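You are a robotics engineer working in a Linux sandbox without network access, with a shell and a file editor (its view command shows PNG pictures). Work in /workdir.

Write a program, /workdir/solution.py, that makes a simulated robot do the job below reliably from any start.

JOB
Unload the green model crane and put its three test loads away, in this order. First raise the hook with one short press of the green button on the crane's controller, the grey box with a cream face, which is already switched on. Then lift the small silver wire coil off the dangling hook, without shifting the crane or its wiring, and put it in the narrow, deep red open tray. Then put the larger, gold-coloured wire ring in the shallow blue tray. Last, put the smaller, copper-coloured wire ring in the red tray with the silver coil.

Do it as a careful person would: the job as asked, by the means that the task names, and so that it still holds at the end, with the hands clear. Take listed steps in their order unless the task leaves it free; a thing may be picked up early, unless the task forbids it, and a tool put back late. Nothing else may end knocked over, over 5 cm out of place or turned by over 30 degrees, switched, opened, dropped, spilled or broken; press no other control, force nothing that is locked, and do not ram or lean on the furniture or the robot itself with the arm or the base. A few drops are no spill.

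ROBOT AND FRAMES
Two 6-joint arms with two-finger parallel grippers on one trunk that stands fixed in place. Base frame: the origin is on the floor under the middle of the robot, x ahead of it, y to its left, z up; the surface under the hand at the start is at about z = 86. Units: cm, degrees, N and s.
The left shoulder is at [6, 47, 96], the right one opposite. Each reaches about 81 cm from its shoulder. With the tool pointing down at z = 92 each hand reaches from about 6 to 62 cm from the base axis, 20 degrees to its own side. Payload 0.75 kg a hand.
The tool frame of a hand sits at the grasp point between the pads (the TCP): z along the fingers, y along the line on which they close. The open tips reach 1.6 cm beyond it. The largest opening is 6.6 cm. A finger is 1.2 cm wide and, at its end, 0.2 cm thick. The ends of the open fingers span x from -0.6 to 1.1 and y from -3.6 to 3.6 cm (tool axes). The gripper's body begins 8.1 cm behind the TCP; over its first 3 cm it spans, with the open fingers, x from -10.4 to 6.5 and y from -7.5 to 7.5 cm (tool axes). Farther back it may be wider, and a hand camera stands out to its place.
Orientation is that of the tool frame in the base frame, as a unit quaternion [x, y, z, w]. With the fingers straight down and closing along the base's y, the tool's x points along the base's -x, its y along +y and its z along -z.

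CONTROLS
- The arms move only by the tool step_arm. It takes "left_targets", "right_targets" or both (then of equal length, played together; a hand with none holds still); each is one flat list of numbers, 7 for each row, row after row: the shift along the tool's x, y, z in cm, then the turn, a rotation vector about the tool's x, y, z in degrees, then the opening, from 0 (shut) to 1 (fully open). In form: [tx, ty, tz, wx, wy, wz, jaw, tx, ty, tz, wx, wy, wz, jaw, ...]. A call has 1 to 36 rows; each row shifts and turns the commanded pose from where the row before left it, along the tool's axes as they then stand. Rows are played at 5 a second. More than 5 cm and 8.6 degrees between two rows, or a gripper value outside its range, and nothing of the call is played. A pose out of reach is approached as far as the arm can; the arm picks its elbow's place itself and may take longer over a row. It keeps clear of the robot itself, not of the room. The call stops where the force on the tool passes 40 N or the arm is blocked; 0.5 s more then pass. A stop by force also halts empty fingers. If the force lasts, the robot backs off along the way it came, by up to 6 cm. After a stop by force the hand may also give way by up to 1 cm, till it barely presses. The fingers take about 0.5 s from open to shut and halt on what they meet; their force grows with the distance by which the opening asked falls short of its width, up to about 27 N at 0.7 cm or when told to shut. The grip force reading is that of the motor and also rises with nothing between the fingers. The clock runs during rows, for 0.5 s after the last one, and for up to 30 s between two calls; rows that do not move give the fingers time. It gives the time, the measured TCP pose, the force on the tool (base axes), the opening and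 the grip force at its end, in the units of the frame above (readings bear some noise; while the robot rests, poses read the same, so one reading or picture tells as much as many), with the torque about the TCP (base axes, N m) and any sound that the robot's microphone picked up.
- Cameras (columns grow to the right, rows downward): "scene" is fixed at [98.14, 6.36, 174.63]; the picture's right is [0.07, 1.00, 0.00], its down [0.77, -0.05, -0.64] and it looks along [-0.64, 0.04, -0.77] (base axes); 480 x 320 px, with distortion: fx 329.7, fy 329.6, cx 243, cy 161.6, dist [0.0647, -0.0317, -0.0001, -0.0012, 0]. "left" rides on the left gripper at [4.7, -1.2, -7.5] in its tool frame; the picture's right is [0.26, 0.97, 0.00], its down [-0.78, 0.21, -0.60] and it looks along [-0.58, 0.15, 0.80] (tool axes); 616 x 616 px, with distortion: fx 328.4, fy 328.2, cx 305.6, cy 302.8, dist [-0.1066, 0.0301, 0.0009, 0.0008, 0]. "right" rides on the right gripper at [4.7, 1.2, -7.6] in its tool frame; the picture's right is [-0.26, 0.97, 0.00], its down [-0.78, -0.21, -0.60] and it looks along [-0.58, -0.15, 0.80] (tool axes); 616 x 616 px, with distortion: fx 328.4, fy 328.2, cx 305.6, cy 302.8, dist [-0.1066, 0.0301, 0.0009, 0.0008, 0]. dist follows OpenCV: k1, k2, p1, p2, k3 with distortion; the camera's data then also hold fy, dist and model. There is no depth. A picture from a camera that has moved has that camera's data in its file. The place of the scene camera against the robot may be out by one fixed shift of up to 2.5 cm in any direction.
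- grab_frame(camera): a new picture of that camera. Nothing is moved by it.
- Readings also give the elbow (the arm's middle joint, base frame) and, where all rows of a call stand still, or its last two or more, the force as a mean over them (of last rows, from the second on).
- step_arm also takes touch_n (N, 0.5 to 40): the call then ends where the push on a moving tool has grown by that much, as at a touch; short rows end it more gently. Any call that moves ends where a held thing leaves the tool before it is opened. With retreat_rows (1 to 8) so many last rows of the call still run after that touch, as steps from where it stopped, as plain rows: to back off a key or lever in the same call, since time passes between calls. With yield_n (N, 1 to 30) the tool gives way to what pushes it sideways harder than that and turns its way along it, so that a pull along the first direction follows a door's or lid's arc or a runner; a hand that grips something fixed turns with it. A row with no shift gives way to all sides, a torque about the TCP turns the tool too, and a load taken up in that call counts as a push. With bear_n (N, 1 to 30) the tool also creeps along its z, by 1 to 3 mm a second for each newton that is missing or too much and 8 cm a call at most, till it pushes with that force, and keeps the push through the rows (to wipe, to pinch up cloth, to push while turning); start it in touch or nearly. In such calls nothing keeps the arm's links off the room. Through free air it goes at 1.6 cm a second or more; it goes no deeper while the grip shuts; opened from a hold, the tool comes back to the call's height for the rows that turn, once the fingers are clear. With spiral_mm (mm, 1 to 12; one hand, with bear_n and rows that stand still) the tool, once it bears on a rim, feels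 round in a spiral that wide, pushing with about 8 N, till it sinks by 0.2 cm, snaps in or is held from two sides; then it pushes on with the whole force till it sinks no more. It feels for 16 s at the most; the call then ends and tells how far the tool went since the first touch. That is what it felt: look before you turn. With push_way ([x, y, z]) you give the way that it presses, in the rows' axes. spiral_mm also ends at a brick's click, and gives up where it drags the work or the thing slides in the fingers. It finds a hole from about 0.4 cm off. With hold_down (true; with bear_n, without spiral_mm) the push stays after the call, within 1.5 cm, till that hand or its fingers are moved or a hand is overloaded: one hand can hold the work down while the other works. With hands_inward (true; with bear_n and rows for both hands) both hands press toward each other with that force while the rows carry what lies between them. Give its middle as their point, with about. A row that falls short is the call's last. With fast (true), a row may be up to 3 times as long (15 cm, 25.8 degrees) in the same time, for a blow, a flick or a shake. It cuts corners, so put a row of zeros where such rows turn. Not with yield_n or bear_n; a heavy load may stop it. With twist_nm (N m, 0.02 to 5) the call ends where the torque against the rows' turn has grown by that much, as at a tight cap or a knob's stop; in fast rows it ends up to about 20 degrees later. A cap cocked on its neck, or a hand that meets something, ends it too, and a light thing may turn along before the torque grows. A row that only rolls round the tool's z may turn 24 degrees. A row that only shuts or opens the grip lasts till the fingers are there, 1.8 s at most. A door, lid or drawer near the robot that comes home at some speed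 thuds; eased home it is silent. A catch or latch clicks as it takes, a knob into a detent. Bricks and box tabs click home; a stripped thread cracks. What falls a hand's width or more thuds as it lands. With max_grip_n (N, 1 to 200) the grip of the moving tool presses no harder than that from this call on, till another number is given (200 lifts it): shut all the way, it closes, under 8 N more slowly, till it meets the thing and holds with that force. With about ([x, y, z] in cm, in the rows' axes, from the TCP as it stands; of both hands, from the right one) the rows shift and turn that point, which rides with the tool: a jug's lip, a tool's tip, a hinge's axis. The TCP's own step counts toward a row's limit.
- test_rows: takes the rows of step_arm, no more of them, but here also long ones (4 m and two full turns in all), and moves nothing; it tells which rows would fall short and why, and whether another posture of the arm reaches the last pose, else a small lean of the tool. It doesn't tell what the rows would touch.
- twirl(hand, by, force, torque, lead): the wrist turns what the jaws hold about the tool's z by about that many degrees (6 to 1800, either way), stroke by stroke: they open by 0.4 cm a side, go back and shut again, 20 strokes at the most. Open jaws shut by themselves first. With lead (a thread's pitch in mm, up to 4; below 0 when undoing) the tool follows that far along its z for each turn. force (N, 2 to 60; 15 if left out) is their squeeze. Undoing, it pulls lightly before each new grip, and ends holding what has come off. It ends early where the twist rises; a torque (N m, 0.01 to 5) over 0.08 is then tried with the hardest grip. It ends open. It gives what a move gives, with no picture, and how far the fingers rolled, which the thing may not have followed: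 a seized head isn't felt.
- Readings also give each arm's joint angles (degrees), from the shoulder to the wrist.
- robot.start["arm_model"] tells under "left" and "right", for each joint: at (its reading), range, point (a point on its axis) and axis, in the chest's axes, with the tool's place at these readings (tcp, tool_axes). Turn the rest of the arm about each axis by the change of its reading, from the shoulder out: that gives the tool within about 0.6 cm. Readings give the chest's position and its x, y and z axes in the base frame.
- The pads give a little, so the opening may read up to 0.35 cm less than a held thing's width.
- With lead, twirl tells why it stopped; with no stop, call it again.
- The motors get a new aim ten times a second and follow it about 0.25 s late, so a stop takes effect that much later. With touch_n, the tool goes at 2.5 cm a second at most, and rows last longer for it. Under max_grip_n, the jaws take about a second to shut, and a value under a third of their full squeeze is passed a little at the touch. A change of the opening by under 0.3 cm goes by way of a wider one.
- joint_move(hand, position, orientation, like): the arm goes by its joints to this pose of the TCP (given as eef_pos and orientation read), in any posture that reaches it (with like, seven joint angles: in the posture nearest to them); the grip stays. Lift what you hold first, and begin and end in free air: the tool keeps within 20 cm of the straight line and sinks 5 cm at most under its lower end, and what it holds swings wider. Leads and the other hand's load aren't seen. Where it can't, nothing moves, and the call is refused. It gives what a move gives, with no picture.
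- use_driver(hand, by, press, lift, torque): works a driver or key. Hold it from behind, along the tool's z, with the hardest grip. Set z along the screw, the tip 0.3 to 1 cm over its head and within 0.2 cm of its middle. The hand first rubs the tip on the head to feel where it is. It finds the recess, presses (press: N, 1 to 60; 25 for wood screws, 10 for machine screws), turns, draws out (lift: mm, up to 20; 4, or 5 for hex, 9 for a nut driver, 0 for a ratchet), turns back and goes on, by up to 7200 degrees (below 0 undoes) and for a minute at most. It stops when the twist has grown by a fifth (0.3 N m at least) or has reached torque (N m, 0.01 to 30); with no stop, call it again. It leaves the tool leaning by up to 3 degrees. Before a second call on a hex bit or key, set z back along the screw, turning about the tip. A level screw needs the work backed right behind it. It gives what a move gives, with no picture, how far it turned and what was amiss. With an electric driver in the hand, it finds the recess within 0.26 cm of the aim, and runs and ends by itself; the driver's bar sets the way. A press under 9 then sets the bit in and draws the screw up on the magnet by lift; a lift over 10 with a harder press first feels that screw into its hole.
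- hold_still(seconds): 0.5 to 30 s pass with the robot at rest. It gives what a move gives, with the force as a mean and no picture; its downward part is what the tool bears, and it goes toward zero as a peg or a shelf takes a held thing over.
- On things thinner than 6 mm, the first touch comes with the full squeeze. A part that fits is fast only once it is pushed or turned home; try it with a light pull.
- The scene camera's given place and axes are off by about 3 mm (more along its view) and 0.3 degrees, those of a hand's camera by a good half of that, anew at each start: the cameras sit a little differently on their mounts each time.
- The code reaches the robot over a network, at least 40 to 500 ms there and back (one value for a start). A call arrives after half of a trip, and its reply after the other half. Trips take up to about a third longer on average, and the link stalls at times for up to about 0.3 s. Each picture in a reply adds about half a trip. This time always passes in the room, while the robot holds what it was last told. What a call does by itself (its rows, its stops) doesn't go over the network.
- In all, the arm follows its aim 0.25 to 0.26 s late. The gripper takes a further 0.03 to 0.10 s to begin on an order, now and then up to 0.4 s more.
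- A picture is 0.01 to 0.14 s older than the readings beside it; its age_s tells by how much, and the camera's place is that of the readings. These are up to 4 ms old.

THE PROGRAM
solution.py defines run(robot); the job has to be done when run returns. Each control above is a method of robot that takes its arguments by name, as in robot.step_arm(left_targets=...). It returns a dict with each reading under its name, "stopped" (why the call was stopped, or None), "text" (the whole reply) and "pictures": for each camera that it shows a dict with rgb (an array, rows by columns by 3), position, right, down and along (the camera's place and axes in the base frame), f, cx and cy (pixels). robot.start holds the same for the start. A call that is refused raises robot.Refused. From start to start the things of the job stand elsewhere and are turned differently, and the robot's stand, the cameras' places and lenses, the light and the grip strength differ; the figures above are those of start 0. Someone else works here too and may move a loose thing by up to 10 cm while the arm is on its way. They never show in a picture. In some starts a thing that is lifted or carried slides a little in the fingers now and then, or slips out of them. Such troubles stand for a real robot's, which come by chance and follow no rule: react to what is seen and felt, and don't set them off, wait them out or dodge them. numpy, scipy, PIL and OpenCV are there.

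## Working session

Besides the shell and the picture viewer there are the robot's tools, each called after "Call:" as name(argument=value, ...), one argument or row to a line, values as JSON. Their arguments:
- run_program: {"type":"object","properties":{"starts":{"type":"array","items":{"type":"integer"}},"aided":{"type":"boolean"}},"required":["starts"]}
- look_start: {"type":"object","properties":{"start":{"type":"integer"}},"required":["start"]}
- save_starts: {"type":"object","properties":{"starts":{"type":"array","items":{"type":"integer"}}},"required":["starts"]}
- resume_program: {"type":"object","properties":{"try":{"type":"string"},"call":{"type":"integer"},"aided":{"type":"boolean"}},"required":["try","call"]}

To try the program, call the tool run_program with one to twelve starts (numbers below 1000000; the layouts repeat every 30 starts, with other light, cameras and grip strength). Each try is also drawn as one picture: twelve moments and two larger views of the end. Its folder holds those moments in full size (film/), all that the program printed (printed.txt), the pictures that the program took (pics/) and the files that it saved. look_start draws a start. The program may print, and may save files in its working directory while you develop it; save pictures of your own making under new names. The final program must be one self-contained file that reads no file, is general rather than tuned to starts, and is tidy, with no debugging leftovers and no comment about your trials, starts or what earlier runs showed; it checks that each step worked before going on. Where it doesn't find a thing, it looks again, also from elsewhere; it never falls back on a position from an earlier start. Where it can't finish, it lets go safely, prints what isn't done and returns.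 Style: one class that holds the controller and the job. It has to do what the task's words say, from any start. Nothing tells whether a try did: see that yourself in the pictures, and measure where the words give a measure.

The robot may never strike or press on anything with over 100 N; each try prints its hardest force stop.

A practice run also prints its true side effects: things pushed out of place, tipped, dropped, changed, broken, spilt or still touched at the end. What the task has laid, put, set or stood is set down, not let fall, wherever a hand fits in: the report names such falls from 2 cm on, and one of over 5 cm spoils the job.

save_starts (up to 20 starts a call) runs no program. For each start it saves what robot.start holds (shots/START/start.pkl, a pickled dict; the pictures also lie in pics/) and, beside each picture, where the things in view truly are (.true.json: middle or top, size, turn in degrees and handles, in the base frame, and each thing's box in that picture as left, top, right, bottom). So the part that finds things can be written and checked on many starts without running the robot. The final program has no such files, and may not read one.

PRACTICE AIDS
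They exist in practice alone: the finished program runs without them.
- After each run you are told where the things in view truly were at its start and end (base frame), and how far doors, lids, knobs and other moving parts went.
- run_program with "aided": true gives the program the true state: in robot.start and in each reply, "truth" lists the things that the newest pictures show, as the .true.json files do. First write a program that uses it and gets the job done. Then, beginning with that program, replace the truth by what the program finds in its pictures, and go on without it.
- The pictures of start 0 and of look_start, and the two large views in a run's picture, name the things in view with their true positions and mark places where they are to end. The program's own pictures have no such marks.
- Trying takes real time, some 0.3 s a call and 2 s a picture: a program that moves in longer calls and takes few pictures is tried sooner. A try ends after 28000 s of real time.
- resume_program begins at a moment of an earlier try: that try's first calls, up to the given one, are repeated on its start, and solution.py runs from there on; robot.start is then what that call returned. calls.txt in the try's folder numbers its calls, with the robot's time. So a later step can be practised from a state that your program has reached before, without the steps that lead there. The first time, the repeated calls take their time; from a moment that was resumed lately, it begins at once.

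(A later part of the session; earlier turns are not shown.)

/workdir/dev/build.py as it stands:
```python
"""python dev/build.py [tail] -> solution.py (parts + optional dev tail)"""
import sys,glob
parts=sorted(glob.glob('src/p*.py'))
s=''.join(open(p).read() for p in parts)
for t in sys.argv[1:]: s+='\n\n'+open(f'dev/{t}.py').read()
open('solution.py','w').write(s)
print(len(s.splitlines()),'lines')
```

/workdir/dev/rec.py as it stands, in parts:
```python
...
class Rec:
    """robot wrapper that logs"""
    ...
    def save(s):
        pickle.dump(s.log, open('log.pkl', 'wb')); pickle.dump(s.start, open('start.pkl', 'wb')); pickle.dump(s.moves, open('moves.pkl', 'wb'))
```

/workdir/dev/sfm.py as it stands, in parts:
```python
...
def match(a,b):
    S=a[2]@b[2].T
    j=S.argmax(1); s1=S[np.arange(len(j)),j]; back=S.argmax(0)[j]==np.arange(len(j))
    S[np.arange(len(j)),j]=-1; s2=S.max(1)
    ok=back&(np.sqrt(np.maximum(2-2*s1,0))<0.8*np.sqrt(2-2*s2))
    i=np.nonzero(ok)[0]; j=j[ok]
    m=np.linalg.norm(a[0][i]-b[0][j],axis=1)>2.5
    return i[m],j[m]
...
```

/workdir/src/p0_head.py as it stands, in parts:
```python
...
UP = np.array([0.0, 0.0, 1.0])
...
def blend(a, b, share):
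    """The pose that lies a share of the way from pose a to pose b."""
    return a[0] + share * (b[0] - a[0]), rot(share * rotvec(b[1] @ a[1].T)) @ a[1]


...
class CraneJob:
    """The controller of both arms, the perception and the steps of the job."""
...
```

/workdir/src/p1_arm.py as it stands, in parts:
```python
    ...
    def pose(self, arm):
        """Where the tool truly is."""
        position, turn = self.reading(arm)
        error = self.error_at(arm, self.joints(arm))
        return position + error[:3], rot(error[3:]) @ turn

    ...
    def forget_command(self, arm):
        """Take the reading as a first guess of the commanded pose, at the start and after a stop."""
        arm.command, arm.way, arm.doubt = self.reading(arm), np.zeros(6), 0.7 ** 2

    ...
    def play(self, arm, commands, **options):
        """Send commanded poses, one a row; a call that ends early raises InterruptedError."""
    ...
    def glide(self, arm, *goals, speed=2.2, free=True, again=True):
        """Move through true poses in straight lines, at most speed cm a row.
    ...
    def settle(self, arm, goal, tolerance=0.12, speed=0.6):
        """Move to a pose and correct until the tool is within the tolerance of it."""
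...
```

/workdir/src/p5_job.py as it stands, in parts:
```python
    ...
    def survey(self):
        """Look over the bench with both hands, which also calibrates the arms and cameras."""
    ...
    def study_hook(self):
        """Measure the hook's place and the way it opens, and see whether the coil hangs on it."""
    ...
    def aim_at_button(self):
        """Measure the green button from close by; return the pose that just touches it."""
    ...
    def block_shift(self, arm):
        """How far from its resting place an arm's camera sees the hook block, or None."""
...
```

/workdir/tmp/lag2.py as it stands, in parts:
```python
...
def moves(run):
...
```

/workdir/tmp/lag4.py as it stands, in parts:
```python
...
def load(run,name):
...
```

Call:
run_program(
  starts=[151,153,109,90],
  aided=true,
)

```text
start 151: the program ran to its end; ended at 140 s after 69 calls; force stops 0; side effects: none; picture: runs/023_start151/film.png
truly, at the start (base frame, cm): hook up button middle [54.2, 15.0, 90.3], slid to -0.0 (shut 0.0, open 0.3); solder coil middle [62.3, -5.5, 91.7], turned -118.0 degrees; small red tray middle [35.0, -11.0, 87.0], turned -133.0 degrees; brass wire coil middle [42.7, -22.0, 86.2], turned -90.0 degrees; blue load tray middle [32.1, -2.8, 86.4], turned 163.0 degrees; copper wire coil middle [47.7, -12.0, 86.2], turned -90.0 degrees; blue shop towel middle [37.3, 61.3, 86.1]; crane controller plug middle [55.3, 69.0, 90.3], turned -90.0 degrees; crane controller cord middle [51.7, 50.1, 87.0]; hoist line middle [62.3, -5.5, 96.3], slid to 0.0 (shut -4.4, open 6.9); crane hook middle [62.3, -5.5, 93.7], turned to -0.0 degrees (shut -100.0, open 100.0); connector box middle [60.2, -5.9, 88.0], turned -85.0 degrees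; soldering iron rest middle [67.1, 54.0, 88.3], turned -90.0 degrees; steel rule middle [62.3, -16.7, 86.0], turned -77.0 degrees; crane boom middle [67.0, -10.4, 95.2], turned to -0.0 degrees (shut 0.0, open 360.0); soldering iron middle [67.6, 54.0, 89.7], turned 180.0 degrees
truly, at the end (base frame, cm): hook up button middle [54.2, 15.0, 90.3], slid to -0.0 (shut 0.0, open 0.3); solder coil middle [62.3, -5.5, 96.0], turned -118.0 degrees; brass wire coil middle [42.7, -22.0, 86.2], turned -90.0 degrees; blue load tray middle [32.1, -2.8, 86.4], turned 163.0 degrees; copper wire coil middle [47.7, -12.0, 86.2], turned -90.0 degrees; crane hook middle [62.3, -5.5, 98.0], turned to -0.0 degrees (shut -100.0, open 100.0); hoist line middle [62.3, -5.5, 100.5], slid to -2.87 (shut -3.0, open 4.6); hoist line middle [62.3, -5.5, 100.6], slid to -4.3 (shut -4.4, open 6.9); crane boom middle [67.0, -10.4, 95.2], turned to -0.0 degrees (shut 0.0, open 360.0); speed dial middle [57.7, 12.5, 90.7], turned to -0.0 degrees (shut -60.0, open 60.0); hook down button middle [54.2, 12.0, 90.3], slid to -0.0 (shut 0.0, open 0.3); swing right button middle [54.2, 19.4, 90.3], slid to -0.0 (shut 0.0, open 0.3); connector box middle [60.2, -5.9, 88.0], turned -85.0 degrees; model crane middle [66.4, -12.0, 89.8], turned -90.0 degrees; swing left button middle [54.2, 22.4, 90.3], slid to -0.0 (shut 0.0, open 0.3); crane controller middle [55.8, 17.2, 88.0], turned -90.0 degrees
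truly, parts that move: hook up button slides from 0 (shut) to 3 (open) mm: -0 at the start, -0 to -0 on the way, -0 at the end; hoist line slides from -44 (shut) to 69 (open) mm: 0 at the start, -43 to 0 on the way, -43 at the end; crane hook turns from -100 (shut) to 100 (open) degrees: -0 at the start, -0 to -0 on the way, -0 at the end; crane boom turns from 0 (shut) to 360 (open) degrees: -0 at the start, -0 to -0 on the way, -0 at the end; swing left button slides from 0 (shut) to 3 (open) mm: -0 at the start, -0 to -0 on the way, -0 at the end; swing right button slides from 0 (shut) to 3 (open) mm: -0 at the start, -0 to -0 on the way, -0 at the end; crane power switch turns from -12 (shut) to 12 (open) degrees: 12 at the start, 12 to 12 on the way, 12 at the end; hook down button slides from 0 (shut) to 3 (open) mm: -0 at the start, -0 to -0 on the way, -0 at the end

start 153: the program ran to its end; ended at 146 s after 69 calls; force stops 0; side effects: none; picture: runs/023_start153/film.png
truly, at the start (base frame, cm): hook up button middle [49.2, 10.0, 90.3], slid to -0.0 (shut 0.0, open 0.3); solder coil middle [57.3, -10.5, 91.7], turned -118.0 degrees; small red tray middle [40.5, -2.0, 87.0], turned -164.0 degrees; brass wire coil middle [37.7, -27.0, 86.2], turned -90.0 degrees; blue load tray middle [43.8, -11.9, 86.4], turned -142.0 degrees; copper wire coil middle [42.7, -17.0, 86.2], turned -90.0 degrees; hook down button middle [49.2, 7.0, 90.3], slid to -0.0 (shut 0.0, open 0.3); swing right button middle [49.2, 14.4, 90.3], slid to -0.0 (shut 0.0, open 0.3); speed dial middle [52.7, 7.5, 90.7], turned to -0.0 degrees (shut -60.0, open 60.0); swing left button middle [49.2, 17.4, 90.3], slid to -0.0 (shut 0.0, open 0.3); crane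 controller middle [50.8, 12.2, 88.0], turned -90.0 degrees; control cable middle [51.7, -2.7, 86.3]; hoist line middle [57.3, -10.5, 96.3], slid to 0.0 (shut -4.4, open 6.9); crane power switch middle [52.9, 17.1, 90.3], turned to 12.0 degrees (shut -12.0, open 12.0); crane hook middle [57.3, -10.5, 93.7], turned to -0.0 degrees (shut -100.0, open 100.0); connector box middle [55.2, -10.9, 88.0], turned -85.0 degrees
truly, at the end (base frame, cm): hook up button middle [49.2, 10.0, 90.3], slid to -0.0 (shut 0.0, open 0.3); solder coil middle [57.3, -10.5, 96.0], turned -118.0 degrees; small red tray middle [40.5, -2.0, 87.0], turned -164.0 degrees; blue load tray middle [43.8, -11.9, 86.4], turned -142.0 degrees; copper wire coil middle [42.7, -17.0, 86.2], turned -90.0 degrees; crane hook middle [57.3, -10.5, 98.0], turned to -0.0 degrees (shut -100.0, open 100.0); hoist line middle [57.3, -10.5, 100.6], slid to -4.3 (shut -4.4, open 6.9); hook down button middle [49.2, 7.0, 90.3], slid to -0.0 (shut 0.0, open 0.3); speed dial middle [52.7, 7.5, 90.7], turned to 0.0 degrees (shut -60.0, open 60.0); crane boom middle [62.0, -15.4, 95.2], turned to -0.0 degrees (shut 0.0, open 360.0); swing right button middle [49.2, 14.4, 90.3], slid to -0.0 (shut 0.0, open 0.3); connector box middle [55.2, -10.9, 88.0], turned -85.0 degrees; crane controller middle [50.8, 12.2, 88.0], turned -90.0 degrees; swing left button middle [49.2, 17.4, 90.3], slid to -0.0 (shut 0.0, open 0.3); model crane middle [61.4, -17.0, 89.8], turned -90.0 degrees; crane power switch middle [52.9, 17.1, 90.3], turned to 12.0 degrees (shut -12.0, open 12.0)
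truly, parts that move: hook up button slides from 0 (shut) to 3 (open) mm: -0 at the start, -0 to -0 on the way, -0 at the end; hook down button slides from 0 (shut) to 3 (open) mm: -0 at the start, -0 to -0 on the way, -0 at the end; swing right button slides from 0 (shut) to 3 (open) mm: -0 at the start, -0 to -0 on the way, -0 at the end; speed dial turns from -60 (shut) to 60 (open) degrees: -0 at the start, -0 to -0 on the way, 0 at the end; swing left button slides from 0 (shut) to 3 (open) mm: -0 at the start, -0 to -0 on the way, -0 at the end; hoist line slides from -44 (shut) to 69 (open) mm: 0 at the start, -43 to 0 on the way, -43 at the end; crane power switch turns from -12 (shut) to 12 (open) degrees: 12 at the start, 12 to 12 on the way, 12 at the end; crane hook turns from -100 (shut) to 100 (open) degrees: -0 at the start, -0 to -0 on the way, -0 at the end

start 109: the program ran to its end; ended at 140 s after 69 calls; force stops 0; side effects: none; picture: runs/023_start109/film.png
truly, at the start (base frame, cm): hook up button middle [54.2, 15.0, 90.3], slid to -0.0 (shut 0.0, open 0.3); small red tray middle [34.3, 3.0, 87.0], turned 111.0 degrees; brass wire coil middle [42.7, -22.0, 86.2], turned -90.0 degrees; blue load tray middle [34.2, -22.8, 86.4], turned -157.0 degrees; blue shop towel middle [37.3, 61.3, 86.1]; crane controller plug middle [55.3, 69.0, 90.3], turned -90.0 degrees; crane controller cord middle [51.7, 50.1, 87.0]; steel rule middle [62.3, -16.7, 86.0], turned -77.0 degrees; connector box middle [60.2, -5.9, 88.0], turned -85.0 degrees; crane boom middle [67.0, -10.4, 95.2], turned to -0.0 degrees (shut 0.0, open 360.0); model crane middle [66.4, -12.0, 89.8], turned -90.0 degrees; big flat screwdriver middle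 [68.0, -29.8, 87.5], turned 63.0 degrees; soldering iron rest middle [67.1, 54.0, 88.3], turned -90.0 degrees; slewing gear middle [66.2, -10.0, 88.1], turned to -0.0 degrees (shut 0.0, open 360.0); cell tester middle [56.5, -49.5, 87.1], turned -90.0 degrees; soldering iron middle [67.6, 54.0, 89.7], turned 180.0 degrees
truly, at the end (base frame, cm): hook up button middle [54.2, 15.0, 90.3], slid to -0.0 (shut 0.0, open 0.3); solder coil middle [62.3, -5.5, 96.0], turned -118.0 degrees; small red tray middle [34.3, 3.0, 87.0], turned 111.0 degrees; blue load tray middle [34.2, -22.8, 86.4], turned -157.0 degrees; crane hook middle [62.3, -5.5, 98.0], turned to -0.0 degrees (shut -100.0, open 100.0); hoist line middle [62.3, -5.5, 100.5], slid to -2.86 (shut -3.0, open 4.6); hoist line middle [62.3, -5.5, 100.6], slid to -4.3 (shut -4.4, open 6.9); crane boom middle [67.0, -10.4, 95.2], turned to -0.0 degrees (shut 0.0, open 360.0); hook down button middle [54.2, 12.0, 90.3], slid to -0.0 (shut 0.0, open 0.3); speed dial middle [57.7, 12.5, 90.7], turned to -0.0 degrees (shut -60.0, open 60.0); swing right button middle [54.2, 19.4, 90.3], slid to -0.0 (shut 0.0, open 0.3); connector box middle [60.2, -5.9, 88.0], turned -85.0 degrees; model crane middle [66.4, -12.0, 89.8], turned -90.0 degrees; swing left button middle [54.2, 22.4, 90.3], slid to -0.0 (shut 0.0, open 0.3); crane controller middle [55.8, 17.2, 88.0], turned -90.0 degrees; crane power switch middle [57.9, 22.1, 90.3], turned to 12.0 degrees (shut -12.0, open 12.0)
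truly, parts that move: hook up button slides from 0 (shut) to 3 (open) mm: -0 at the start, -0 to -0 on the way, -0 at the end; crane boom turns from 0 (shut) to 360 (open) degrees: -0 at the start, -0 to -0 on the way, -0 at the end; slewing gear turns from 0 (shut) to 360 (open) degrees: -0 at the start, -0 to -0 on the way, -0 at the end; swing left button slides from 0 (shut) to 3 (open) mm: -0 at the start, -0 to -0 on the way, -0 at the end; swing right button slides from 0 (shut) to 3 (open) mm: -0 at the start, -0 to -0 on the way, -0 at the end; crane power switch turns from -12 (shut) to 12 (open) degrees: 12 at the start, 12 to 12 on the way, 12 at the end; hook down button slides from 0 (shut) to 3 (open) mm: -0 at the start, -0 to -0 on the way, -0 at the end; speed dial turns from -60 (shut) to 60 (open) degrees: -0 at the start, -0 to -0 on the way, -0 at the end

start 90: the program ran to its end; ended at 139 s after 69 calls; force stops 0; side effects: none; picture: runs/023_start90/film.png
truly, at the start (base frame, cm): hook up button middle [54.2, 10.0, 90.3], slid to -0.0 (shut 0.0, open 0.3); small red tray middle [31.1, -9.6, 87.0], turned 2.0 degrees; brass wire coil middle [42.7, -27.0, 86.2], turned -90.0 degrees; blue load tray middle [41.5, -10.3, 86.4], turned -47.0 degrees; copper wire coil middle [47.7, -17.0, 86.2], turned -90.0 degrees; blue shop towel middle [37.3, 56.3, 86.1]; crane controller plug middle [55.3, 64.0, 90.3], turned -90.0 degrees; crane controller cord middle [51.7, 45.1, 87.0]; steel rule middle [62.3, -21.7, 86.0], turned -77.0 degrees; crane boom middle [67.0, -15.4, 95.2], turned to -0.0 degrees (shut 0.0, open 360.0); soldering iron rest middle [67.1, 49.0, 88.3], turned -90.0 degrees; connector box middle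 [60.2, -10.9, 88.0], turned -85.0 degrees; soldering iron middle [67.6, 49.0, 89.7], turned 180.0 degrees; solder reel middle [73.0, 61.0, 87.4], turned -90.0 degrees; model crane middle [66.4, -17.0, 89.8], turned -90.0 degrees; big flat screwdriver middle [68.0, -34.8, 87.5], turned 63.0 degrees
truly, at the end (base frame, cm): hook up button middle [54.2, 10.0, 90.3], slid to -0.0 (shut 0.0, open 0.3); solder coil middle [62.3, -10.5, 96.0], turned -118.0 degrees; small red tray middle [31.1, -9.6, 87.0], turned 2.0 degrees; blue load tray middle [41.5, -10.3, 86.4], turned -47.0 degrees; copper wire coil middle [47.7, -17.0, 86.2], turned -90.0 degrees; crane hook middle [62.3, -10.5, 98.0], turned to -0.0 degrees (shut -100.0, open 100.0); hoist line middle [62.3, -10.5, 100.6], slid to -4.3 (shut -4.4, open 6.9); speed dial middle [57.7, 7.5, 90.7], turned to -0.0 degrees (shut -60.0, open 60.0); hook down button middle [54.2, 7.0, 90.3], slid to -0.0 (shut 0.0, open 0.3); crane boom middle [67.0, -15.4, 95.2], turned to -0.0 degrees (shut 0.0, open 360.0); swing right button middle [54.2, 14.4, 90.3], slid to -0.0 (shut 0.0, open 0.3); connector box middle [60.2, -10.9, 88.0], turned -85.0 degrees; crane controller middle [55.8, 12.2, 88.0], turned -90.0 degrees; model crane middle [66.4, -17.0, 89.8], turned -90.0 degrees; swing left button middle [54.2, 17.4, 90.3], slid to -0.0 (shut 0.0, open 0.3); crane power switch middle [57.9, 17.1, 90.3], turned to 12.0 degrees (shut -12.0, open 12.0)
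truly, parts that move: hook up button slides from 0 (shut) to 3 (open) mm: -0 at the start, -0 to 3 on the way, -0 at the end; crane boom turns from 0 (shut) to 360 (open) degrees: -0 at the start, -0 to -0 on the way, -0 at the end; swing left button slides from 0 (shut) to 3 (open) mm: -0 at the start, -0 to -0 on the way, -0 at the end; swing right button slides from 0 (shut) to 3 (open) mm: -0 at the start, -0 to -0 on the way, -0 at the end; crane power switch turns from -12 (shut) to 12 (open) degrees: 12 at the start, 12 to 12 on the way, 12 at the end; hoist line slides from -44 (shut) to 69 (open) mm: 0 at the start, -43 to 0 on the way, -43 at the end; crane hook turns from -100 (shut) to 100 (open) degrees: -0 at the start, -0 to -0 on the way, -0 at the end; hook down button slides from 0 (shut) to 3 (open) mm: -0 at the start, -0 to -0 on the way, -0 at the end
```

```bash
cd /workdir; for d in runs/023_start*; do echo $d; cat $d/notes.txt; done
```

```text
runs/023_start109
8 0.3 f0 [ 3. -3.  7.] dt 3.3 end [-0.2  0.2  2.8] rise 1.8 
12 0.3 f0 [ 3. -3.  6.] dt 3.4 end [-0.3  0.1  2.2] rise 1.98 
8 0.2 f0 [ 4. -2.  8.] dt 3.8 end [-0.2  0.1  2.7] rise 0.5 
runs/023_start151
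8 0.3 f0 [-8.  6.  1.] dt 3.2 end [-0.   0.   2.9] rise 1.59 
12 0.3 f0 [ 1. -1.  6.] dt 3.6 end [-0.1  0.1  2.8] rise 1.83 
8 0.2 f0 [ 3. -1.  6.] dt 4.0 end [-0.   0.3  2.5] rise 0.88 
runs/023_start153
8 0.3 f0 [ 3. -2.  6.] dt 3.4 end [-0.2  0.   2.9] rise 1.94 
12 0.3 f0 [ 5. -2.  6.] dt 3.7 end [-0.2  0.2  2.5] rise 2.05 
8 0.2 f0 [ 2. -3.  7.] dt 4.2 end [-0.3  0.   2.3] rise 0.31 
runs/023_start90
8 0.3 f0 [2. 0. 6.] dt 3.6 end [ 0.2 -0.1  2.4] rise 1.97 
12 0.3 f0 [ 3. -3.  6.] dt 3.7 end [ 0.2 -0.2 -0.4] rise 2.29 
8 0.2 f0 [-5.  3.  2.] dt 3.3 end [ 0.3 -0.2  2.8] rise 0.0 
```

```bash
cd /workdir; python - <<'EOF'
import pickle,re
for d in ('runs/023_start90','runs/023_start153'):
    for t,kw,r in pickle.load(open(d+'/moves.pkl','rb')):
        if 'touch_n' in kw:
            print(kw['touch_n'],len(kw['left_targets'])//7,r['stopped'],r['left_force'],[l[:260] for l in r['text'].splitlines() if not re.match(r'(left|right|chest|time)',l)],[k for k in r if not re.match(r'(left|right|chest|time)',k)])
EOF
```

```text
8 12 None [-1.3, 1.6, -7.7] ['a touch in row 8; it went on from row 10', 'heard: click'] ['stopped', 'text', 'a touch in row 8; it went on from row 10', 'heard', 'truth', 'pictures']
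12 12 None [2.0, -3.3, 1.6] ['a touch in row 10; it went on from row 11', 'heard: click'] ['stopped', 'text', 'a touch in row 10; it went on from row 11', 'heard', 'truth', 'pictures']
8 16 None [-2.8, 2.5, -7.6] ['a touch in row 7; it went on from row 14', 'heard: click'] ['stopped', 'text', 'a touch in row 7; it went on from row 14', 'heard', 'truth', 'pictures']
8 12 None [-4.2, 2.7, -8.9] ['a touch in row 7; it went on from row 10', 'heard: click'] ['stopped', 'text', 'a touch in row 7; it went on from row 10', 'heard', 'truth', 'pictures']
12 12 None [-1.6, 2.5, -8.5] ['a touch in row 9; it went on from row 10', 'heard: click, click'] ['stopped', 'text', 'a touch in row 9; it went on from row 10', 'heard', 'truth', 'pictures']
8 16 None [-1.0, 2.7, -8.2] ['a touch in row 11; it went on from row 14', 'heard: click, click'] ['stopped', 'text', 'a touch in row 11; it went on from row 14', 'heard', 'truth', 'pictures']
```

```bash
cd /workdir; cat > dev/ex10.py <<'EOF'
def run(robot):
    r = Rec(robot); J = r.job = CraneJob(r); f = open('notes.txt', 'w')
    J.survey(); J.study_hook(); arm = J.left
    position, turn = J.aim_at_button()
    S = [(6, 0.5), (9, 0.5), (6, 0.35)]; k = int(abs(robot.start['left_eef_pos'][0]) * 100) % 3
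    for touch, step in S[k:] + S[:k]:
        J.settle(arm, (position + 1.6 * UP, turn), 0.2)
        J.glide(arm, (position + 0.7 * UP, turn), speed=0.4, free=False)
        start, lean = arm.command
        f0 = np.array(J.now['left_force']); t0 = J.now['time_s']
        pressed = (start + position - J.pose(arm)[0] - 1.8 * UP, lean)
        n = round(2.5 / step)
        rows = [blend(arm.command, pressed, (k + 1) / n) for k in range(n)] + [pressed] * 2 + [(pressed[0] + h * UP, lean) for h in (4.8, 6, 6)]
        msg = ''
        try: J.play(arm, rows, touch_n=touch, retreat_rows=3)
        except InterruptedError as e: msg = str(e)
        J.forget_command(arm)
        msg += ' '.join(l for l in J.now['text'].splitlines() if l.startswith(('a touch', 'heard')))
        dt = J.now['time_s'] - t0; end = J.pose(arm)[0] - position
        J.glide(arm, (position + 5 * UP, turn))
        shift = J.block_shift(J.right)
        print(touch, step, 'f0', f0.round(0), 'dt %.1f' % dt, 'end', end.round(1), 'rise', None if shift is None else shift[2].round(2), msg[:150].replace('it went on from', '>'), file=f, flush=True)
        if shift is not None: J.things['block'][2] += shift[2]
    r.save()
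EOF
python dev/build.py rec ex10
```

```text
1505 lines
```

Call:
run_program(
  starts=[151,82,100,123,91,92],
  aided=true,
)

```text
start 151: the program ran to its end; ended at 117 s after 60 calls; force stops 0; side effects: none; picture: runs/024_start151/film.png
truly, at the start (base frame, cm): hook up button middle [54.2, 15.0, 90.3], slid to -0.0 (shut 0.0, open 0.3); solder coil middle [62.3, -5.5, 91.7], turned -118.0 degrees; small red tray middle [35.0, -11.0, 87.0], turned -133.0 degrees; brass wire coil middle [42.7, -22.0, 86.2], turned -90.0 degrees; blue load tray middle [32.1, -2.8, 86.4], turned 163.0 degrees; copper wire coil middle [47.7, -12.0, 86.2], turned -90.0 degrees; blue shop towel middle [37.3, 61.3, 86.1]; crane controller plug middle [55.3, 69.0, 90.3], turned -90.0 degrees; crane controller cord middle [51.7, 50.1, 87.0]; hoist line middle [62.3, -5.5, 96.3], slid to 0.0 (shut -4.4, open 6.9); crane hook middle [62.3, -5.5, 93.7], turned to -0.0 degrees (shut -100.0, open 100.0); connector box middle [60.2, -5.9, 88.0], turned -85.0 degrees; soldering iron rest middle [67.1, 54.0, 88.3], turned -90.0 degrees; steel rule middle [62.3, -16.7, 86.0], turned -77.0 degrees; crane boom middle [67.0, -10.4, 95.2], turned to -0.0 degrees (shut 0.0, open 360.0); soldering iron middle [67.6, 54.0, 89.7], turned 180.0 degrees
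truly, at the end (base frame, cm): hook up button middle [54.2, 15.0, 90.3], slid to -0.0 (shut 0.0, open 0.3); solder coil middle [62.3, -5.5, 95.7], turned -118.0 degrees; blue load tray middle [32.1, -2.8, 86.4], turned 163.0 degrees; copper wire coil middle [47.7, -12.0, 86.2], turned -90.0 degrees; crane hook middle [62.3, -5.5, 97.7], turned to -0.0 degrees (shut -100.0, open 100.0); hoist line middle [62.3, -5.5, 100.3], slid to -4.01 (shut -4.4, open 6.9); hook down button middle [54.2, 12.0, 90.3], slid to -0.0 (shut 0.0, open 0.3); speed dial middle [57.7, 12.5, 90.7], turned to 0.0 degrees (shut -60.0, open 60.0); swing right button middle [54.2, 19.4, 90.3], slid to -0.0 (shut 0.0, open 0.3); crane boom middle [67.0, -10.4, 95.2], turned to -0.0 degrees (shut 0.0, open 360.0); crane controller middle [55.8, 17.2, 88.0], turned -90.0 degrees; swing left button middle [54.2, 22.4, 90.3], slid to -0.0 (shut 0.0, open 0.3); crane power switch middle [57.9, 22.1, 90.3], turned to 12.0 degrees (shut -12.0, open 12.0); connector box middle [60.2, -5.9, 88.0], turned -85.0 degrees; model crane middle [66.4, -12.0, 89.8], turned -90.0 degrees; dark red supply wire middle [64.9, -5.6, 88.7]
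truly, parts that move: hook up button slides from 0 (shut) to 3 (open) mm: -0 at the start, -0 to -0 on the way, -0 at the end; hoist line slides from -44 (shut) to 69 (open) mm: 0 at the start, -40.1 to 0 on the way, -40.1 at the end; crane hook turns from -100 (shut) to 100 (open) degrees: -0 at the start, -0 to -0 on the way, -0 at the end; crane boom turns from 0 (shut) to 360 (open) degrees: -0 at the start, -0 to -0 on the way, -0 at the end; swing left button slides from 0 (shut) to 3 (open) mm: -0 at the start, -0 to -0 on the way, -0 at the end; swing right button slides from 0 (shut) to 3 (open) mm: -0 at the start, -0 to -0 on the way, -0 at the end; crane power switch turns from -12 (shut) to 12 (open) degrees: 12 at the start, 12 to 12 on the way, 12 at the end; hook down button slides from 0 (shut) to 3 (open) mm: -0 at the start, -0 to -0 on the way, -0 at the end

start 82: the program ran to its end; ended at 113 s after 60 calls; force stops 0; side effects: none; picture: runs/024_start82/film.png
truly, at the start (base frame, cm): hook up button middle [54.2, 15.0, 90.3], slid to -0.0 (shut 0.0, open 0.3); solder coil middle [62.3, -5.5, 91.7], turned -118.0 degrees; small red tray middle [32.4, -1.5, 87.0], turned 159.0 degrees; brass wire coil middle [42.7, -22.0, 86.2], turned -90.0 degrees; blue load tray middle [31.4, -19.3, 86.4], turned -77.0 degrees; copper wire coil middle [47.7, -12.0, 86.2], turned -90.0 degrees; blue shop towel middle [37.3, 61.3, 86.1]; crane controller plug middle [55.3, 69.0, 90.3], turned -90.0 degrees; crane controller cord middle [51.7, 50.1, 87.0]; crane hook middle [62.3, -5.5, 93.7], turned to -0.0 degrees (shut -100.0, open 100.0); soldering iron rest middle [67.1, 54.0, 88.3], turned -90.0 degrees; connector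 box middle [60.2, -5.9, 88.0], turned -85.0 degrees; soldering iron middle [67.6, 54.0, 89.7], turned 180.0 degrees; crane boom middle [67.0, -10.4, 95.2], turned to -0.0 degrees (shut 0.0, open 360.0); solder reel middle [73.0, 66.0, 87.4], turned -90.0 degrees; steel rule middle [62.3, -16.7, 86.0], turned -77.0 degrees
truly, at the end (base frame, cm): hook up button middle [54.2, 15.0, 90.3], slid to -0.0 (shut 0.0, open 0.3); solder coil middle [62.3, -5.5, 96.0], turned -118.0 degrees; small red tray middle [32.4, -1.5, 87.0], turned 159.0 degrees; blue load tray middle [31.4, -19.3, 86.4], turned -77.0 degrees; crane hook middle [62.3, -5.5, 98.0], turned to -0.0 degrees (shut -100.0, open 100.0); hoist line middle [62.3, -5.5, 100.6], slid to -4.3 (shut -4.4, open 6.9); hook down button middle [54.2, 12.0, 90.3], slid to -0.0 (shut 0.0, open 0.3); speed dial middle [57.7, 12.5, 90.7], turned to -0.0 degrees (shut -60.0, open 60.0); swing right button middle [54.2, 19.4, 90.3], slid to -0.0 (shut 0.0, open 0.3); crane boom middle [67.0, -10.4, 95.2], turned to -0.0 degrees (shut 0.0, open 360.0); crane controller middle [55.8, 17.2, 88.0], turned -90.0 degrees; swing left button middle [54.2, 22.4, 90.3], slid to -0.0 (shut 0.0, open 0.3); connector box middle [60.2, -5.9, 88.0], turned -85.0 degrees; crane power switch middle [57.9, 22.1, 90.3], turned to 12.0 degrees (shut -12.0, open 12.0); model crane middle [66.4, -12.0, 89.8], turned -90.0 degrees; dark red supply wire middle [64.9, -5.6, 88.7]
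truly, parts that move: hook up button slides from 0 (shut) to 3 (open) mm: -0 at the start, -0 to -0 on the way, -0 at the end; crane hook turns from -100 (shut) to 100 (open) degrees: -0 at the start, -0 to -0 on the way, -0 at the end; crane boom turns from 0 (shut) to 360 (open) degrees: -0 at the start, -0 to -0 on the way, -0 at the end; swing left button slides from 0 (shut) to 3 (open) mm: -0 at the start, -0 to -0 on the way, -0 at the end; swing right button slides from 0 (shut) to 3 (open) mm: -0 at the start, -0 to -0 on the way, -0 at the end; crane power switch turns from -12 (shut) to 12 (open) degrees: 12 at the start, 12 to 12 on the way, 12 at the end; hook down button slides from 0 (shut) to 3 (open) mm: -0 at the start, -0 to -0 on the way, -0 at the end; speed dial turns from -60 (shut) to 60 (open) degrees: -0 at the start, -0 to -0 on the way, -0 at the end

start 100: the program ran to its end; ended at 124 s after 59 calls; force stops 0; side effects: none; picture: runs/024_start100/film.png
truly, at the start (base frame, cm): hook up button middle [54.2, 10.0, 90.3], slid to -0.0 (shut 0.0, open 0.3); solder coil middle [62.3, -10.5, 91.7], turned -118.0 degrees; small red tray middle [35.7, 5.0, 87.0], turned -120.0 degrees; brass wire coil middle [42.7, -27.0, 86.2], turned -90.0 degrees; blue load tray middle [31.4, -9.3, 86.4], turned -20.0 degrees; copper wire coil middle [47.7, -17.0, 86.2], turned -90.0 degrees; blue shop towel middle [37.3, 56.3, 86.1]; crane controller plug middle [55.3, 64.0, 90.3], turned -90.0 degrees; crane controller cord middle [51.7, 45.1, 87.0]; connector box middle [60.2, -10.9, 88.0], turned -85.0 degrees; steel rule middle [62.3, -21.7, 86.0], turned -77.0 degrees; crane boom middle [67.0, -15.4, 95.2],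 turned to -0.0 degrees (shut 0.0, open 360.0); soldering iron rest middle [67.1, 49.0, 88.3], turned -90.0 degrees; solder reel middle [73.0, 61.0, 87.4], turned -90.0 degrees; soldering iron middle [67.7, 49.0, 89.7], turned 180.0 degrees; model crane middle [66.4, -17.0, 89.8], turned -90.0 degrees
truly, at the end (base frame, cm): hook up button middle [54.2, 10.0, 90.3], slid to -0.0 (shut 0.0, open 0.3); solder coil middle [62.3, -10.5, 96.0], turned -118.0 degrees; small red tray middle [35.7, 5.0, 87.0], turned -120.0 degrees; blue load tray middle [31.4, -9.3, 86.4], turned -20.0 degrees; copper wire coil middle [47.7, -17.0, 86.2], turned -90.0 degrees; crane hook middle [62.3, -10.5, 98.0], turned to -0.0 degrees (shut -100.0, open 100.0); hoist line middle [62.3, -10.5, 100.6], slid to -4.29 (shut -4.4, open 6.9); hook down button middle [54.2, 7.0, 90.3], slid to -0.0 (shut 0.0, open 0.3); speed dial middle [57.7, 7.5, 90.7], turned to 0.0 degrees (shut -60.0, open 60.0); swing right button middle [54.2, 14.4, 90.3], slid to -0.0 (shut 0.0, open 0.3); crane boom middle [67.0, -15.4, 95.2], turned to -0.0 degrees (shut 0.0, open 360.0); crane controller middle [55.8, 12.2, 88.0], turned -90.0 degrees; swing left button middle [54.2, 17.4, 90.3], slid to -0.0 (shut 0.0, open 0.3); crane power switch middle [57.9, 17.1, 90.3], turned to 12.0 degrees (shut -12.0, open 12.0); connector box middle [60.2, -10.9, 88.0], turned -85.0 degrees; model crane middle [66.4, -17.0, 89.8], turned -90.0 degrees
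truly, parts that move: hook up button slides from 0 (shut) to 3 (open) mm: -0 at the start, -0 to -0 on the way, -0 at the end; crane boom turns from 0 (shut) to 360 (open) degrees: -0 at the start, -0 to -0 on the way, -0 at the end; swing left button slides from 0 (shut) to 3 (open) mm: -0 at the start, -0 to -0 on the way, -0 at the end; swing right button slides from 0 (shut) to 3 (open) mm: -0 at the start, -0 to -0 on the way, -0 at the end; crane power switch turns from -12 (shut) to 12 (open) degrees: 12 at the start, 12 to 12 on the way, 12 at the end; hoist line slides from -44 (shut) to 69 (open) mm: 0 at the start, -42.9 to 0 on the way, -42.9 at the end; crane hook turns from -100 (shut) to 100 (open) degrees: -0 at the start, -0 to -0 on the way, -0 at the end; hook down button slides from 0 (shut) to 3 (open) mm: -0 at the start, -0 to -0 on the way, -0 at the end

start 123: the program ran to its end; ended at 130 s after 59 calls; force stops 0; side effects: none; picture: runs/024_start123/film.png
truly, at the start (base frame, cm): hook up button middle [49.2, 10.0, 90.3], slid to -0.0 (shut 0.0, open 0.3); solder coil middle [57.3, -10.5, 91.7], turned -118.0 degrees; small red tray middle [40.5, -2.0, 87.0], turned -164.0 degrees; brass wire coil middle [37.7, -27.0, 86.2], turned -90.0 degrees; blue load tray middle [43.8, -11.9, 86.4], turned -142.0 degrees; copper wire coil middle [42.7, -17.0, 86.2], turned -90.0 degrees; crane controller plug middle [50.3, 64.0, 90.3], turned -90.0 degrees; blue shop towel middle [32.3, 56.3, 86.1]; crane controller cord middle [46.7, 45.1, 87.0]; connector box middle [55.2, -10.9, 88.0], turned -85.0 degrees; crane boom middle [62.0, -15.4, 95.2], turned to -0.0 degrees (shut 0.0, open 360.0); steel rule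 middle [57.3, -21.7, 86.0], turned -77.0 degrees; model crane middle [61.4, -17.0, 89.8], turned -90.0 degrees; control cable middle [51.7, -2.7, 86.3]; dark red supply wire middle [59.9, -10.6, 88.7]; slewing gear middle [61.2, -15.1, 88.1], turned to -0.0 degrees (shut 0.0, open 360.0)
truly, at the end (base frame, cm): hook up button middle [49.2, 10.0, 90.3], slid to -0.0 (shut 0.0, open 0.3); solder coil middle [57.3, -10.5, 96.0], turned -118.0 degrees; small red tray middle [40.5, -2.0, 87.0], turned -164.0 degrees; brass wire coil middle [37.7, -27.0, 86.2], turned -90.0 degrees; blue load tray middle [43.8, -11.9, 86.4], turned -142.0 degrees; crane hook middle [57.3, -10.5, 98.0], turned to -0.0 degrees (shut -100.0, open 100.0); hoist line middle [57.3, -10.5, 100.6], slid to -4.3 (shut -4.4, open 6.9); hook down button middle [49.2, 7.0, 90.3], slid to -0.0 (shut 0.0, open 0.3); speed dial middle [52.7, 7.5, 90.7], turned to 0.0 degrees (shut -60.0, open 60.0); swing right button middle [49.2, 14.4, 90.3], slid to -0.0 (shut 0.0, open 0.3); crane boom middle [62.0, -15.4, 95.2], turned to -0.0 degrees (shut 0.0, open 360.0); connector box middle [55.2, -10.9, 88.0], turned -85.0 degrees; crane controller middle [50.8, 12.2, 88.0], turned -90.0 degrees; swing left button middle [49.2, 17.4, 90.3], slid to -0.0 (shut 0.0, open 0.3); crane power switch middle [52.9, 17.1, 90.3], turned to 12.0 degrees (shut -12.0, open 12.0); model crane middle [61.4, -17.0, 89.8], turned -90.0 degrees
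truly, parts that move: hook up button slides from 0 (shut) to 3 (open) mm: -0 at the start, -0 to -0 on the way, -0 at the end; crane boom turns from 0 (shut) to 360 (open) degrees: -0 at the start, -0 to -0 on the way, -0 at the end; slewing gear turns from 0 (shut) to 360 (open) degrees: -0 at the start, -0 to -0 on the way, -0 at the end; swing left button slides from 0 (shut) to 3 (open) mm: -0 at the start, -0 to -0 on the way, -0 at the end; swing right button slides from 0 (shut) to 3 (open) mm: -0 at the start, -0 to -0 on the way, -0 at the end; crane power switch turns from -12 (shut) to 12 (open) degrees: 12 at the start, 12 to 12 on the way, 12 at the end; hoist line slides from -44 (shut) to 69 (open) mm: 0 at the start, -43 to 0 on the way, -43 at the end; crane hook turns from -100 (shut) to 100 (open) degrees: -0 at the start, -0 to -0 on the way, -0 at the end

start 91: the program ran to its end; ended at 110 s after 59 calls; force stops 0; side effects: none; picture: runs/024_start91/film.png
truly, at the start (base frame, cm): hook up button middle [54.2, 15.0, 90.3], slid to -0.0 (shut 0.0, open 0.3); small red tray middle [35.0, -11.0, 87.0], turned -133.0 degrees; brass wire coil middle [42.7, -22.0, 86.2], turned -90.0 degrees; blue load tray middle [32.1, -2.8, 86.4], turned 163.0 degrees; copper wire coil middle [47.7, -12.0, 86.2], turned -90.0 degrees; blue shop towel middle [37.3, 61.3, 86.1]; crane controller plug middle [55.3, 69.0, 90.3], turned -90.0 degrees; crane controller cord middle [51.7, 50.1, 87.0]; steel rule middle [62.3, -16.7, 86.0], turned -77.0 degrees; big flat screwdriver middle [68.0, -29.8, 87.5], turned 63.0 degrees; cell tester middle [56.5, -49.5, 87.1], turned -90.0 degrees; crane boom middle [67.0, -10.4, 95.2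], turned to -0.0 degrees (shut 0.0, open 360.0); connector box middle [60.2, -5.9, 88.0], turned -85.0 degrees; model crane middle [66.4, -12.0, 89.8], turned -90.0 degrees; soldering iron rest middle [67.1, 54.0, 88.3], turned -90.0 degrees; AA cell middle [64.6, -46.2, 86.7], turned -6.0 degrees
truly, at the end (base frame, cm): hook up button middle [54.2, 15.0, 90.3], slid to -0.0 (shut 0.0, open 0.3); solder coil middle [62.3, -5.5, 95.9], turned -118.0 degrees; small red tray middle [35.0, -11.0, 87.0], turned -133.0 degrees; blue load tray middle [32.1, -2.8, 86.4], turned 163.0 degrees; copper wire coil middle [47.7, -12.0, 86.2], turned -90.0 degrees; crane hook middle [62.3, -5.5, 97.9], turned to -0.0 degrees (shut -100.0, open 100.0); hoist line middle [62.3, -5.5, 100.5], slid to -2.82 (shut -3.0, open 4.6); hoist line middle [62.3, -5.5, 100.5], turned to -0.0 degrees (shut -80.0, open 80.0); hoist line middle [62.3, -5.5, 100.5], slid to -4.23 (shut -4.4, open 6.9); hoist line middle [62.3, -5.5, 100.6], slid to -1.41 (shut -1.5, open 2.4); hook down button middle [54.2, 12.0, 90.3], slid to -0.0 (shut 0.0, open 0.3); speed dial middle [57.7, 12.5, 90.7], turned to 0.0 degrees (shut -60.0, open 60.0); crane boom middle [67.0, -10.4, 95.2], turned to -0.0 degrees (shut 0.0, open 360.0); swing right button middle [54.2, 19.4, 90.3], slid to -0.0 (shut 0.0, open 0.3); crane controller middle [55.8, 17.2, 88.0], turned -90.0 degrees; connector box middle [60.2, -5.9, 88.0], turned -85.0 degrees
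truly, parts that move: hook up button slides from 0 (shut) to 3 (open) mm: -0 at the start, -0 to -0 on the way, -0 at the end; crane boom turns from 0 (shut) to 360 (open) degrees: -0 at the start, -0 to -0 on the way, -0 at the end; swing left button slides from 0 (shut) to 3 (open) mm: -0 at the start, -0 to -0 on the way, -0 at the end; swing right button slides from 0 (shut) to 3 (open) mm: -0 at the start, -0 to -0 on the way, -0 at the end; crane power switch turns from -12 (shut) to 12 (open) degrees: 12 at the start, 12 to 12 on the way, 12 at the end; hook down button slides from 0 (shut) to 3 (open) mm: -0 at the start, -0 to -0 on the way, -0 at the end; speed dial turns from -60 (shut) to 60 (open) degrees: -0 at the start, -0 to -0 on the way, 0 at the end; hoist line slides from -44 (shut) to 69 (open) mm: 0 at the start, -42.3 to 0 on the way, -42.3 at the end

start 92: the program ran to its end; ended at 131 s after 60 calls; force stops 0; side effects: none; picture: runs/024_start92/film.png
truly, at the start (base frame, cm): hook up button middle [54.2, 5.0, 90.3], slid to -0.0 (shut 0.0, open 0.3); solder coil middle [62.3, -15.5, 91.7], turned -118.0 degrees; small red tray middle [33.5, -7.6, 87.0], turned 10.0 degrees; brass wire coil middle [42.7, -32.0, 86.2], turned -90.0 degrees; blue load tray middle [42.5, -12.6, 86.4], turned 114.0 degrees; copper wire coil middle [47.7, -22.0, 86.2], turned -90.0 degrees; crane controller plug middle [55.3, 59.0, 90.3], turned -90.0 degrees; blue shop towel middle [37.3, 51.3, 86.1]; crane controller cord middle [51.7, 40.1, 87.0]; steel rule middle [62.3, -26.7, 86.0], turned -77.0 degrees; connector box middle [60.2, -15.9, 88.0], turned -85.0 degrees; crane boom middle [67.0, -20.4, 95.2], turned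 to -0.0 degrees (shut 0.0, open 360.0); model crane middle [66.4, -22.0, 89.8], turned -90.0 degrees; slewing gear middle [66.2, -20.1, 88.1], turned to -0.0 degrees (shut 0.0, open 360.0); control cable middle [56.7, -7.7, 86.3]; driver board middle [62.2, -13.1, 87.0], turned -90.0 degrees
truly, at the end (base frame, cm): hook up button middle [54.2, 5.0, 90.3], slid to -0.0 (shut 0.0, open 0.3); solder coil middle [62.3, -15.5, 96.0], turned -118.0 degrees; brass wire coil middle [42.7, -32.0, 86.2], turned -90.0 degrees; copper wire coil middle [47.7, -22.0, 86.2], turned -90.0 degrees; crane hook middle [62.3, -15.5, 98.0], turned to -0.0 degrees (shut -100.0, open 100.0); hoist line middle [62.3, -15.5, 100.6], slid to -4.3 (shut -4.4, open 6.9); hook down button middle [54.2, 2.0, 90.3], slid to -0.0 (shut 0.0, open 0.3); speed dial middle [57.7, 2.5, 90.7], turned to 0.0 degrees (shut -60.0, open 60.0); swing right button middle [54.2, 9.4, 90.3], slid to -0.0 (shut 0.0, open 0.3); crane controller middle [55.8, 7.2, 88.0], turned -90.0 degrees; swing left button middle [54.2, 12.4, 90.3], slid to -0.0 (shut 0.0, open 0.3); crane boom middle [67.0, -20.4, 95.2], turned to -0.0 degrees (shut 0.0, open 360.0); crane power switch middle [57.9, 12.1, 90.3], turned to 12.0 degrees (shut -12.0, open 12.0); connector box middle [60.2, -15.9, 88.0], turned -85.0 degrees; model crane middle [66.4, -22.0, 89.8], turned -90.0 degrees; dark red supply wire middle [64.9, -15.7, 88.7]
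truly, parts that move: hook up button slides from 0 (shut) to 3 (open) mm: -0 at the start, -0 to -0 on the way, -0 at the end; crane boom turns from 0 (shut) to 360 (open) degrees: -0 at the start, -0 to -0 on the way, -0 at the end; slewing gear turns from 0 (shut) to 360 (open) degrees: -0 at the start, -0 to -0 on the way, -0 at the end; hook down button slides from 0 (shut) to 3 (open) mm: -0 at the start, -0 to -0 on the way, -0 at the end; swing left button slides from 0 (shut) to 3 (open) mm: -0 at the start, -0 to -0 on the way, -0 at the end; hoist line slides from -44 (shut) to 69 (open) mm: 0 at the start, -43 to 0 on the way, -43 at the end; crane hook turns from -100 (shut) to 100 (open) degrees: -0 at the start, -0 to -0 on the way, -0 at the end; swing right button slides from 0 (shut) to 3 (open) mm: -0 at the start, -0 to -0 on the way, -0 at the end
```

```bash
cd /workdir; for d in runs/024_start*; do echo $d; cat $d/notes.txt; done
```

```text
runs/024_start100
6 0.35 f0 [ 5. -3.  6.] dt 3.3 end [-0.1  0.1  6. ] rise 1.5 a touch in row 6; > row 10 heard: click
6 0.5 f0 [ 2. -3.  6.] dt 3.1 end [-0.2  0.1  5.7] rise 1.11 a touch in row 5; > row 8 heard: click, click
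9 0.5 f0 [ 6. -5.  6.] dt 3.2 end [ 0.1 -0.   4.9] rise 1.65 a touch in row 6; > row 8 heard: click, click
runs/024_start123
6 0.5 f0 [ 3. -2.  8.] dt 3.1 end [-0.2  0.1  3.8] rise 1.48 a touch in row 5; > row 8 heard: click
9 0.5 f0 [ 4. -3.  6.] dt 3.2 end [-0.   0.1  4. ] rise 1.58 a touch in row 5; > row 8 heard: click
6 0.35 f0 [ 4. -4.  5.] dt 3.4 end [-0.   0.1  3.7] rise 1.2 a touch in row 7; > row 10 heard: click
runs/024_start151
9 0.5 f0 [ 0. -1.  7.] dt 2.8 end [0.1 0.1 4.1] rise 1.55 a touch in row 5; > row 8 heard: click, click
6 0.35 f0 [ 2. -1.  6.] dt 3.0 end [-0.1  0.2  3.8] rise 1.5 a touch in row 6; > row 10 heard: click
6 0.5 f0 [ 3. -0.  6.] dt 2.9 end [0.2 0.  4.6] rise 0.9 a touch in row 5; > row 8 heard: click
runs/024_start82
6 0.5 f0 [11. -7.  4.] dt 3.2 end [ 0.1 -0.1  3.6] rise 1.62 a touch in row 7; > row 8 heard: click
9 0.5 f0 [ 5. -3.  7.] dt 2.9 end [-0.2  0.2  3.9] rise 1.63 a touch in row 5; > row 8 heard: click, click
6 0.35 f0 [ 4. -2.  6.] dt 3.1 end [-0.  -0.   4.5] rise 1.04 a touch in row 7; > row 10 heard: click
runs/024_start91
6 0.5 f0 [ 0. -0.  6.] dt 2.8 end [0.1 0.1 4.2] rise 1.5 a touch in row 5; > row 8 heard: click, click
9 0.5 f0 [-0.  0.  5.] dt 2.9 end [0.1 0.2 4.3] rise 1.69 a touch in row 5; > row 8 heard: click, click, click, click
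6 0.35 f0 [ 3. -1.  6.] dt 3.1 end [-0.1  0.2  4. ] rise 1.01 a touch in row 7; > row 10 heard: click
runs/024_start92
9 0.5 f0 [ 12. -12.   4.] dt 3.9 end [-0.2  0.1  0.1] rise 2.89 a touch in row 8; > row 9 heard: click, click, click
6 0.35 f0 [ 4. -3.  6.] dt 3.3 end [-0. -0.  6.] rise 1.15 a touch in row 7; > row 10 heard: click, click
6 0.5 f0 [ 4. -4.  7.] dt 3.1 end [ 0.  -0.1  4.7] rise 0.21 a touch in row 6; > row 8 heard: click
```

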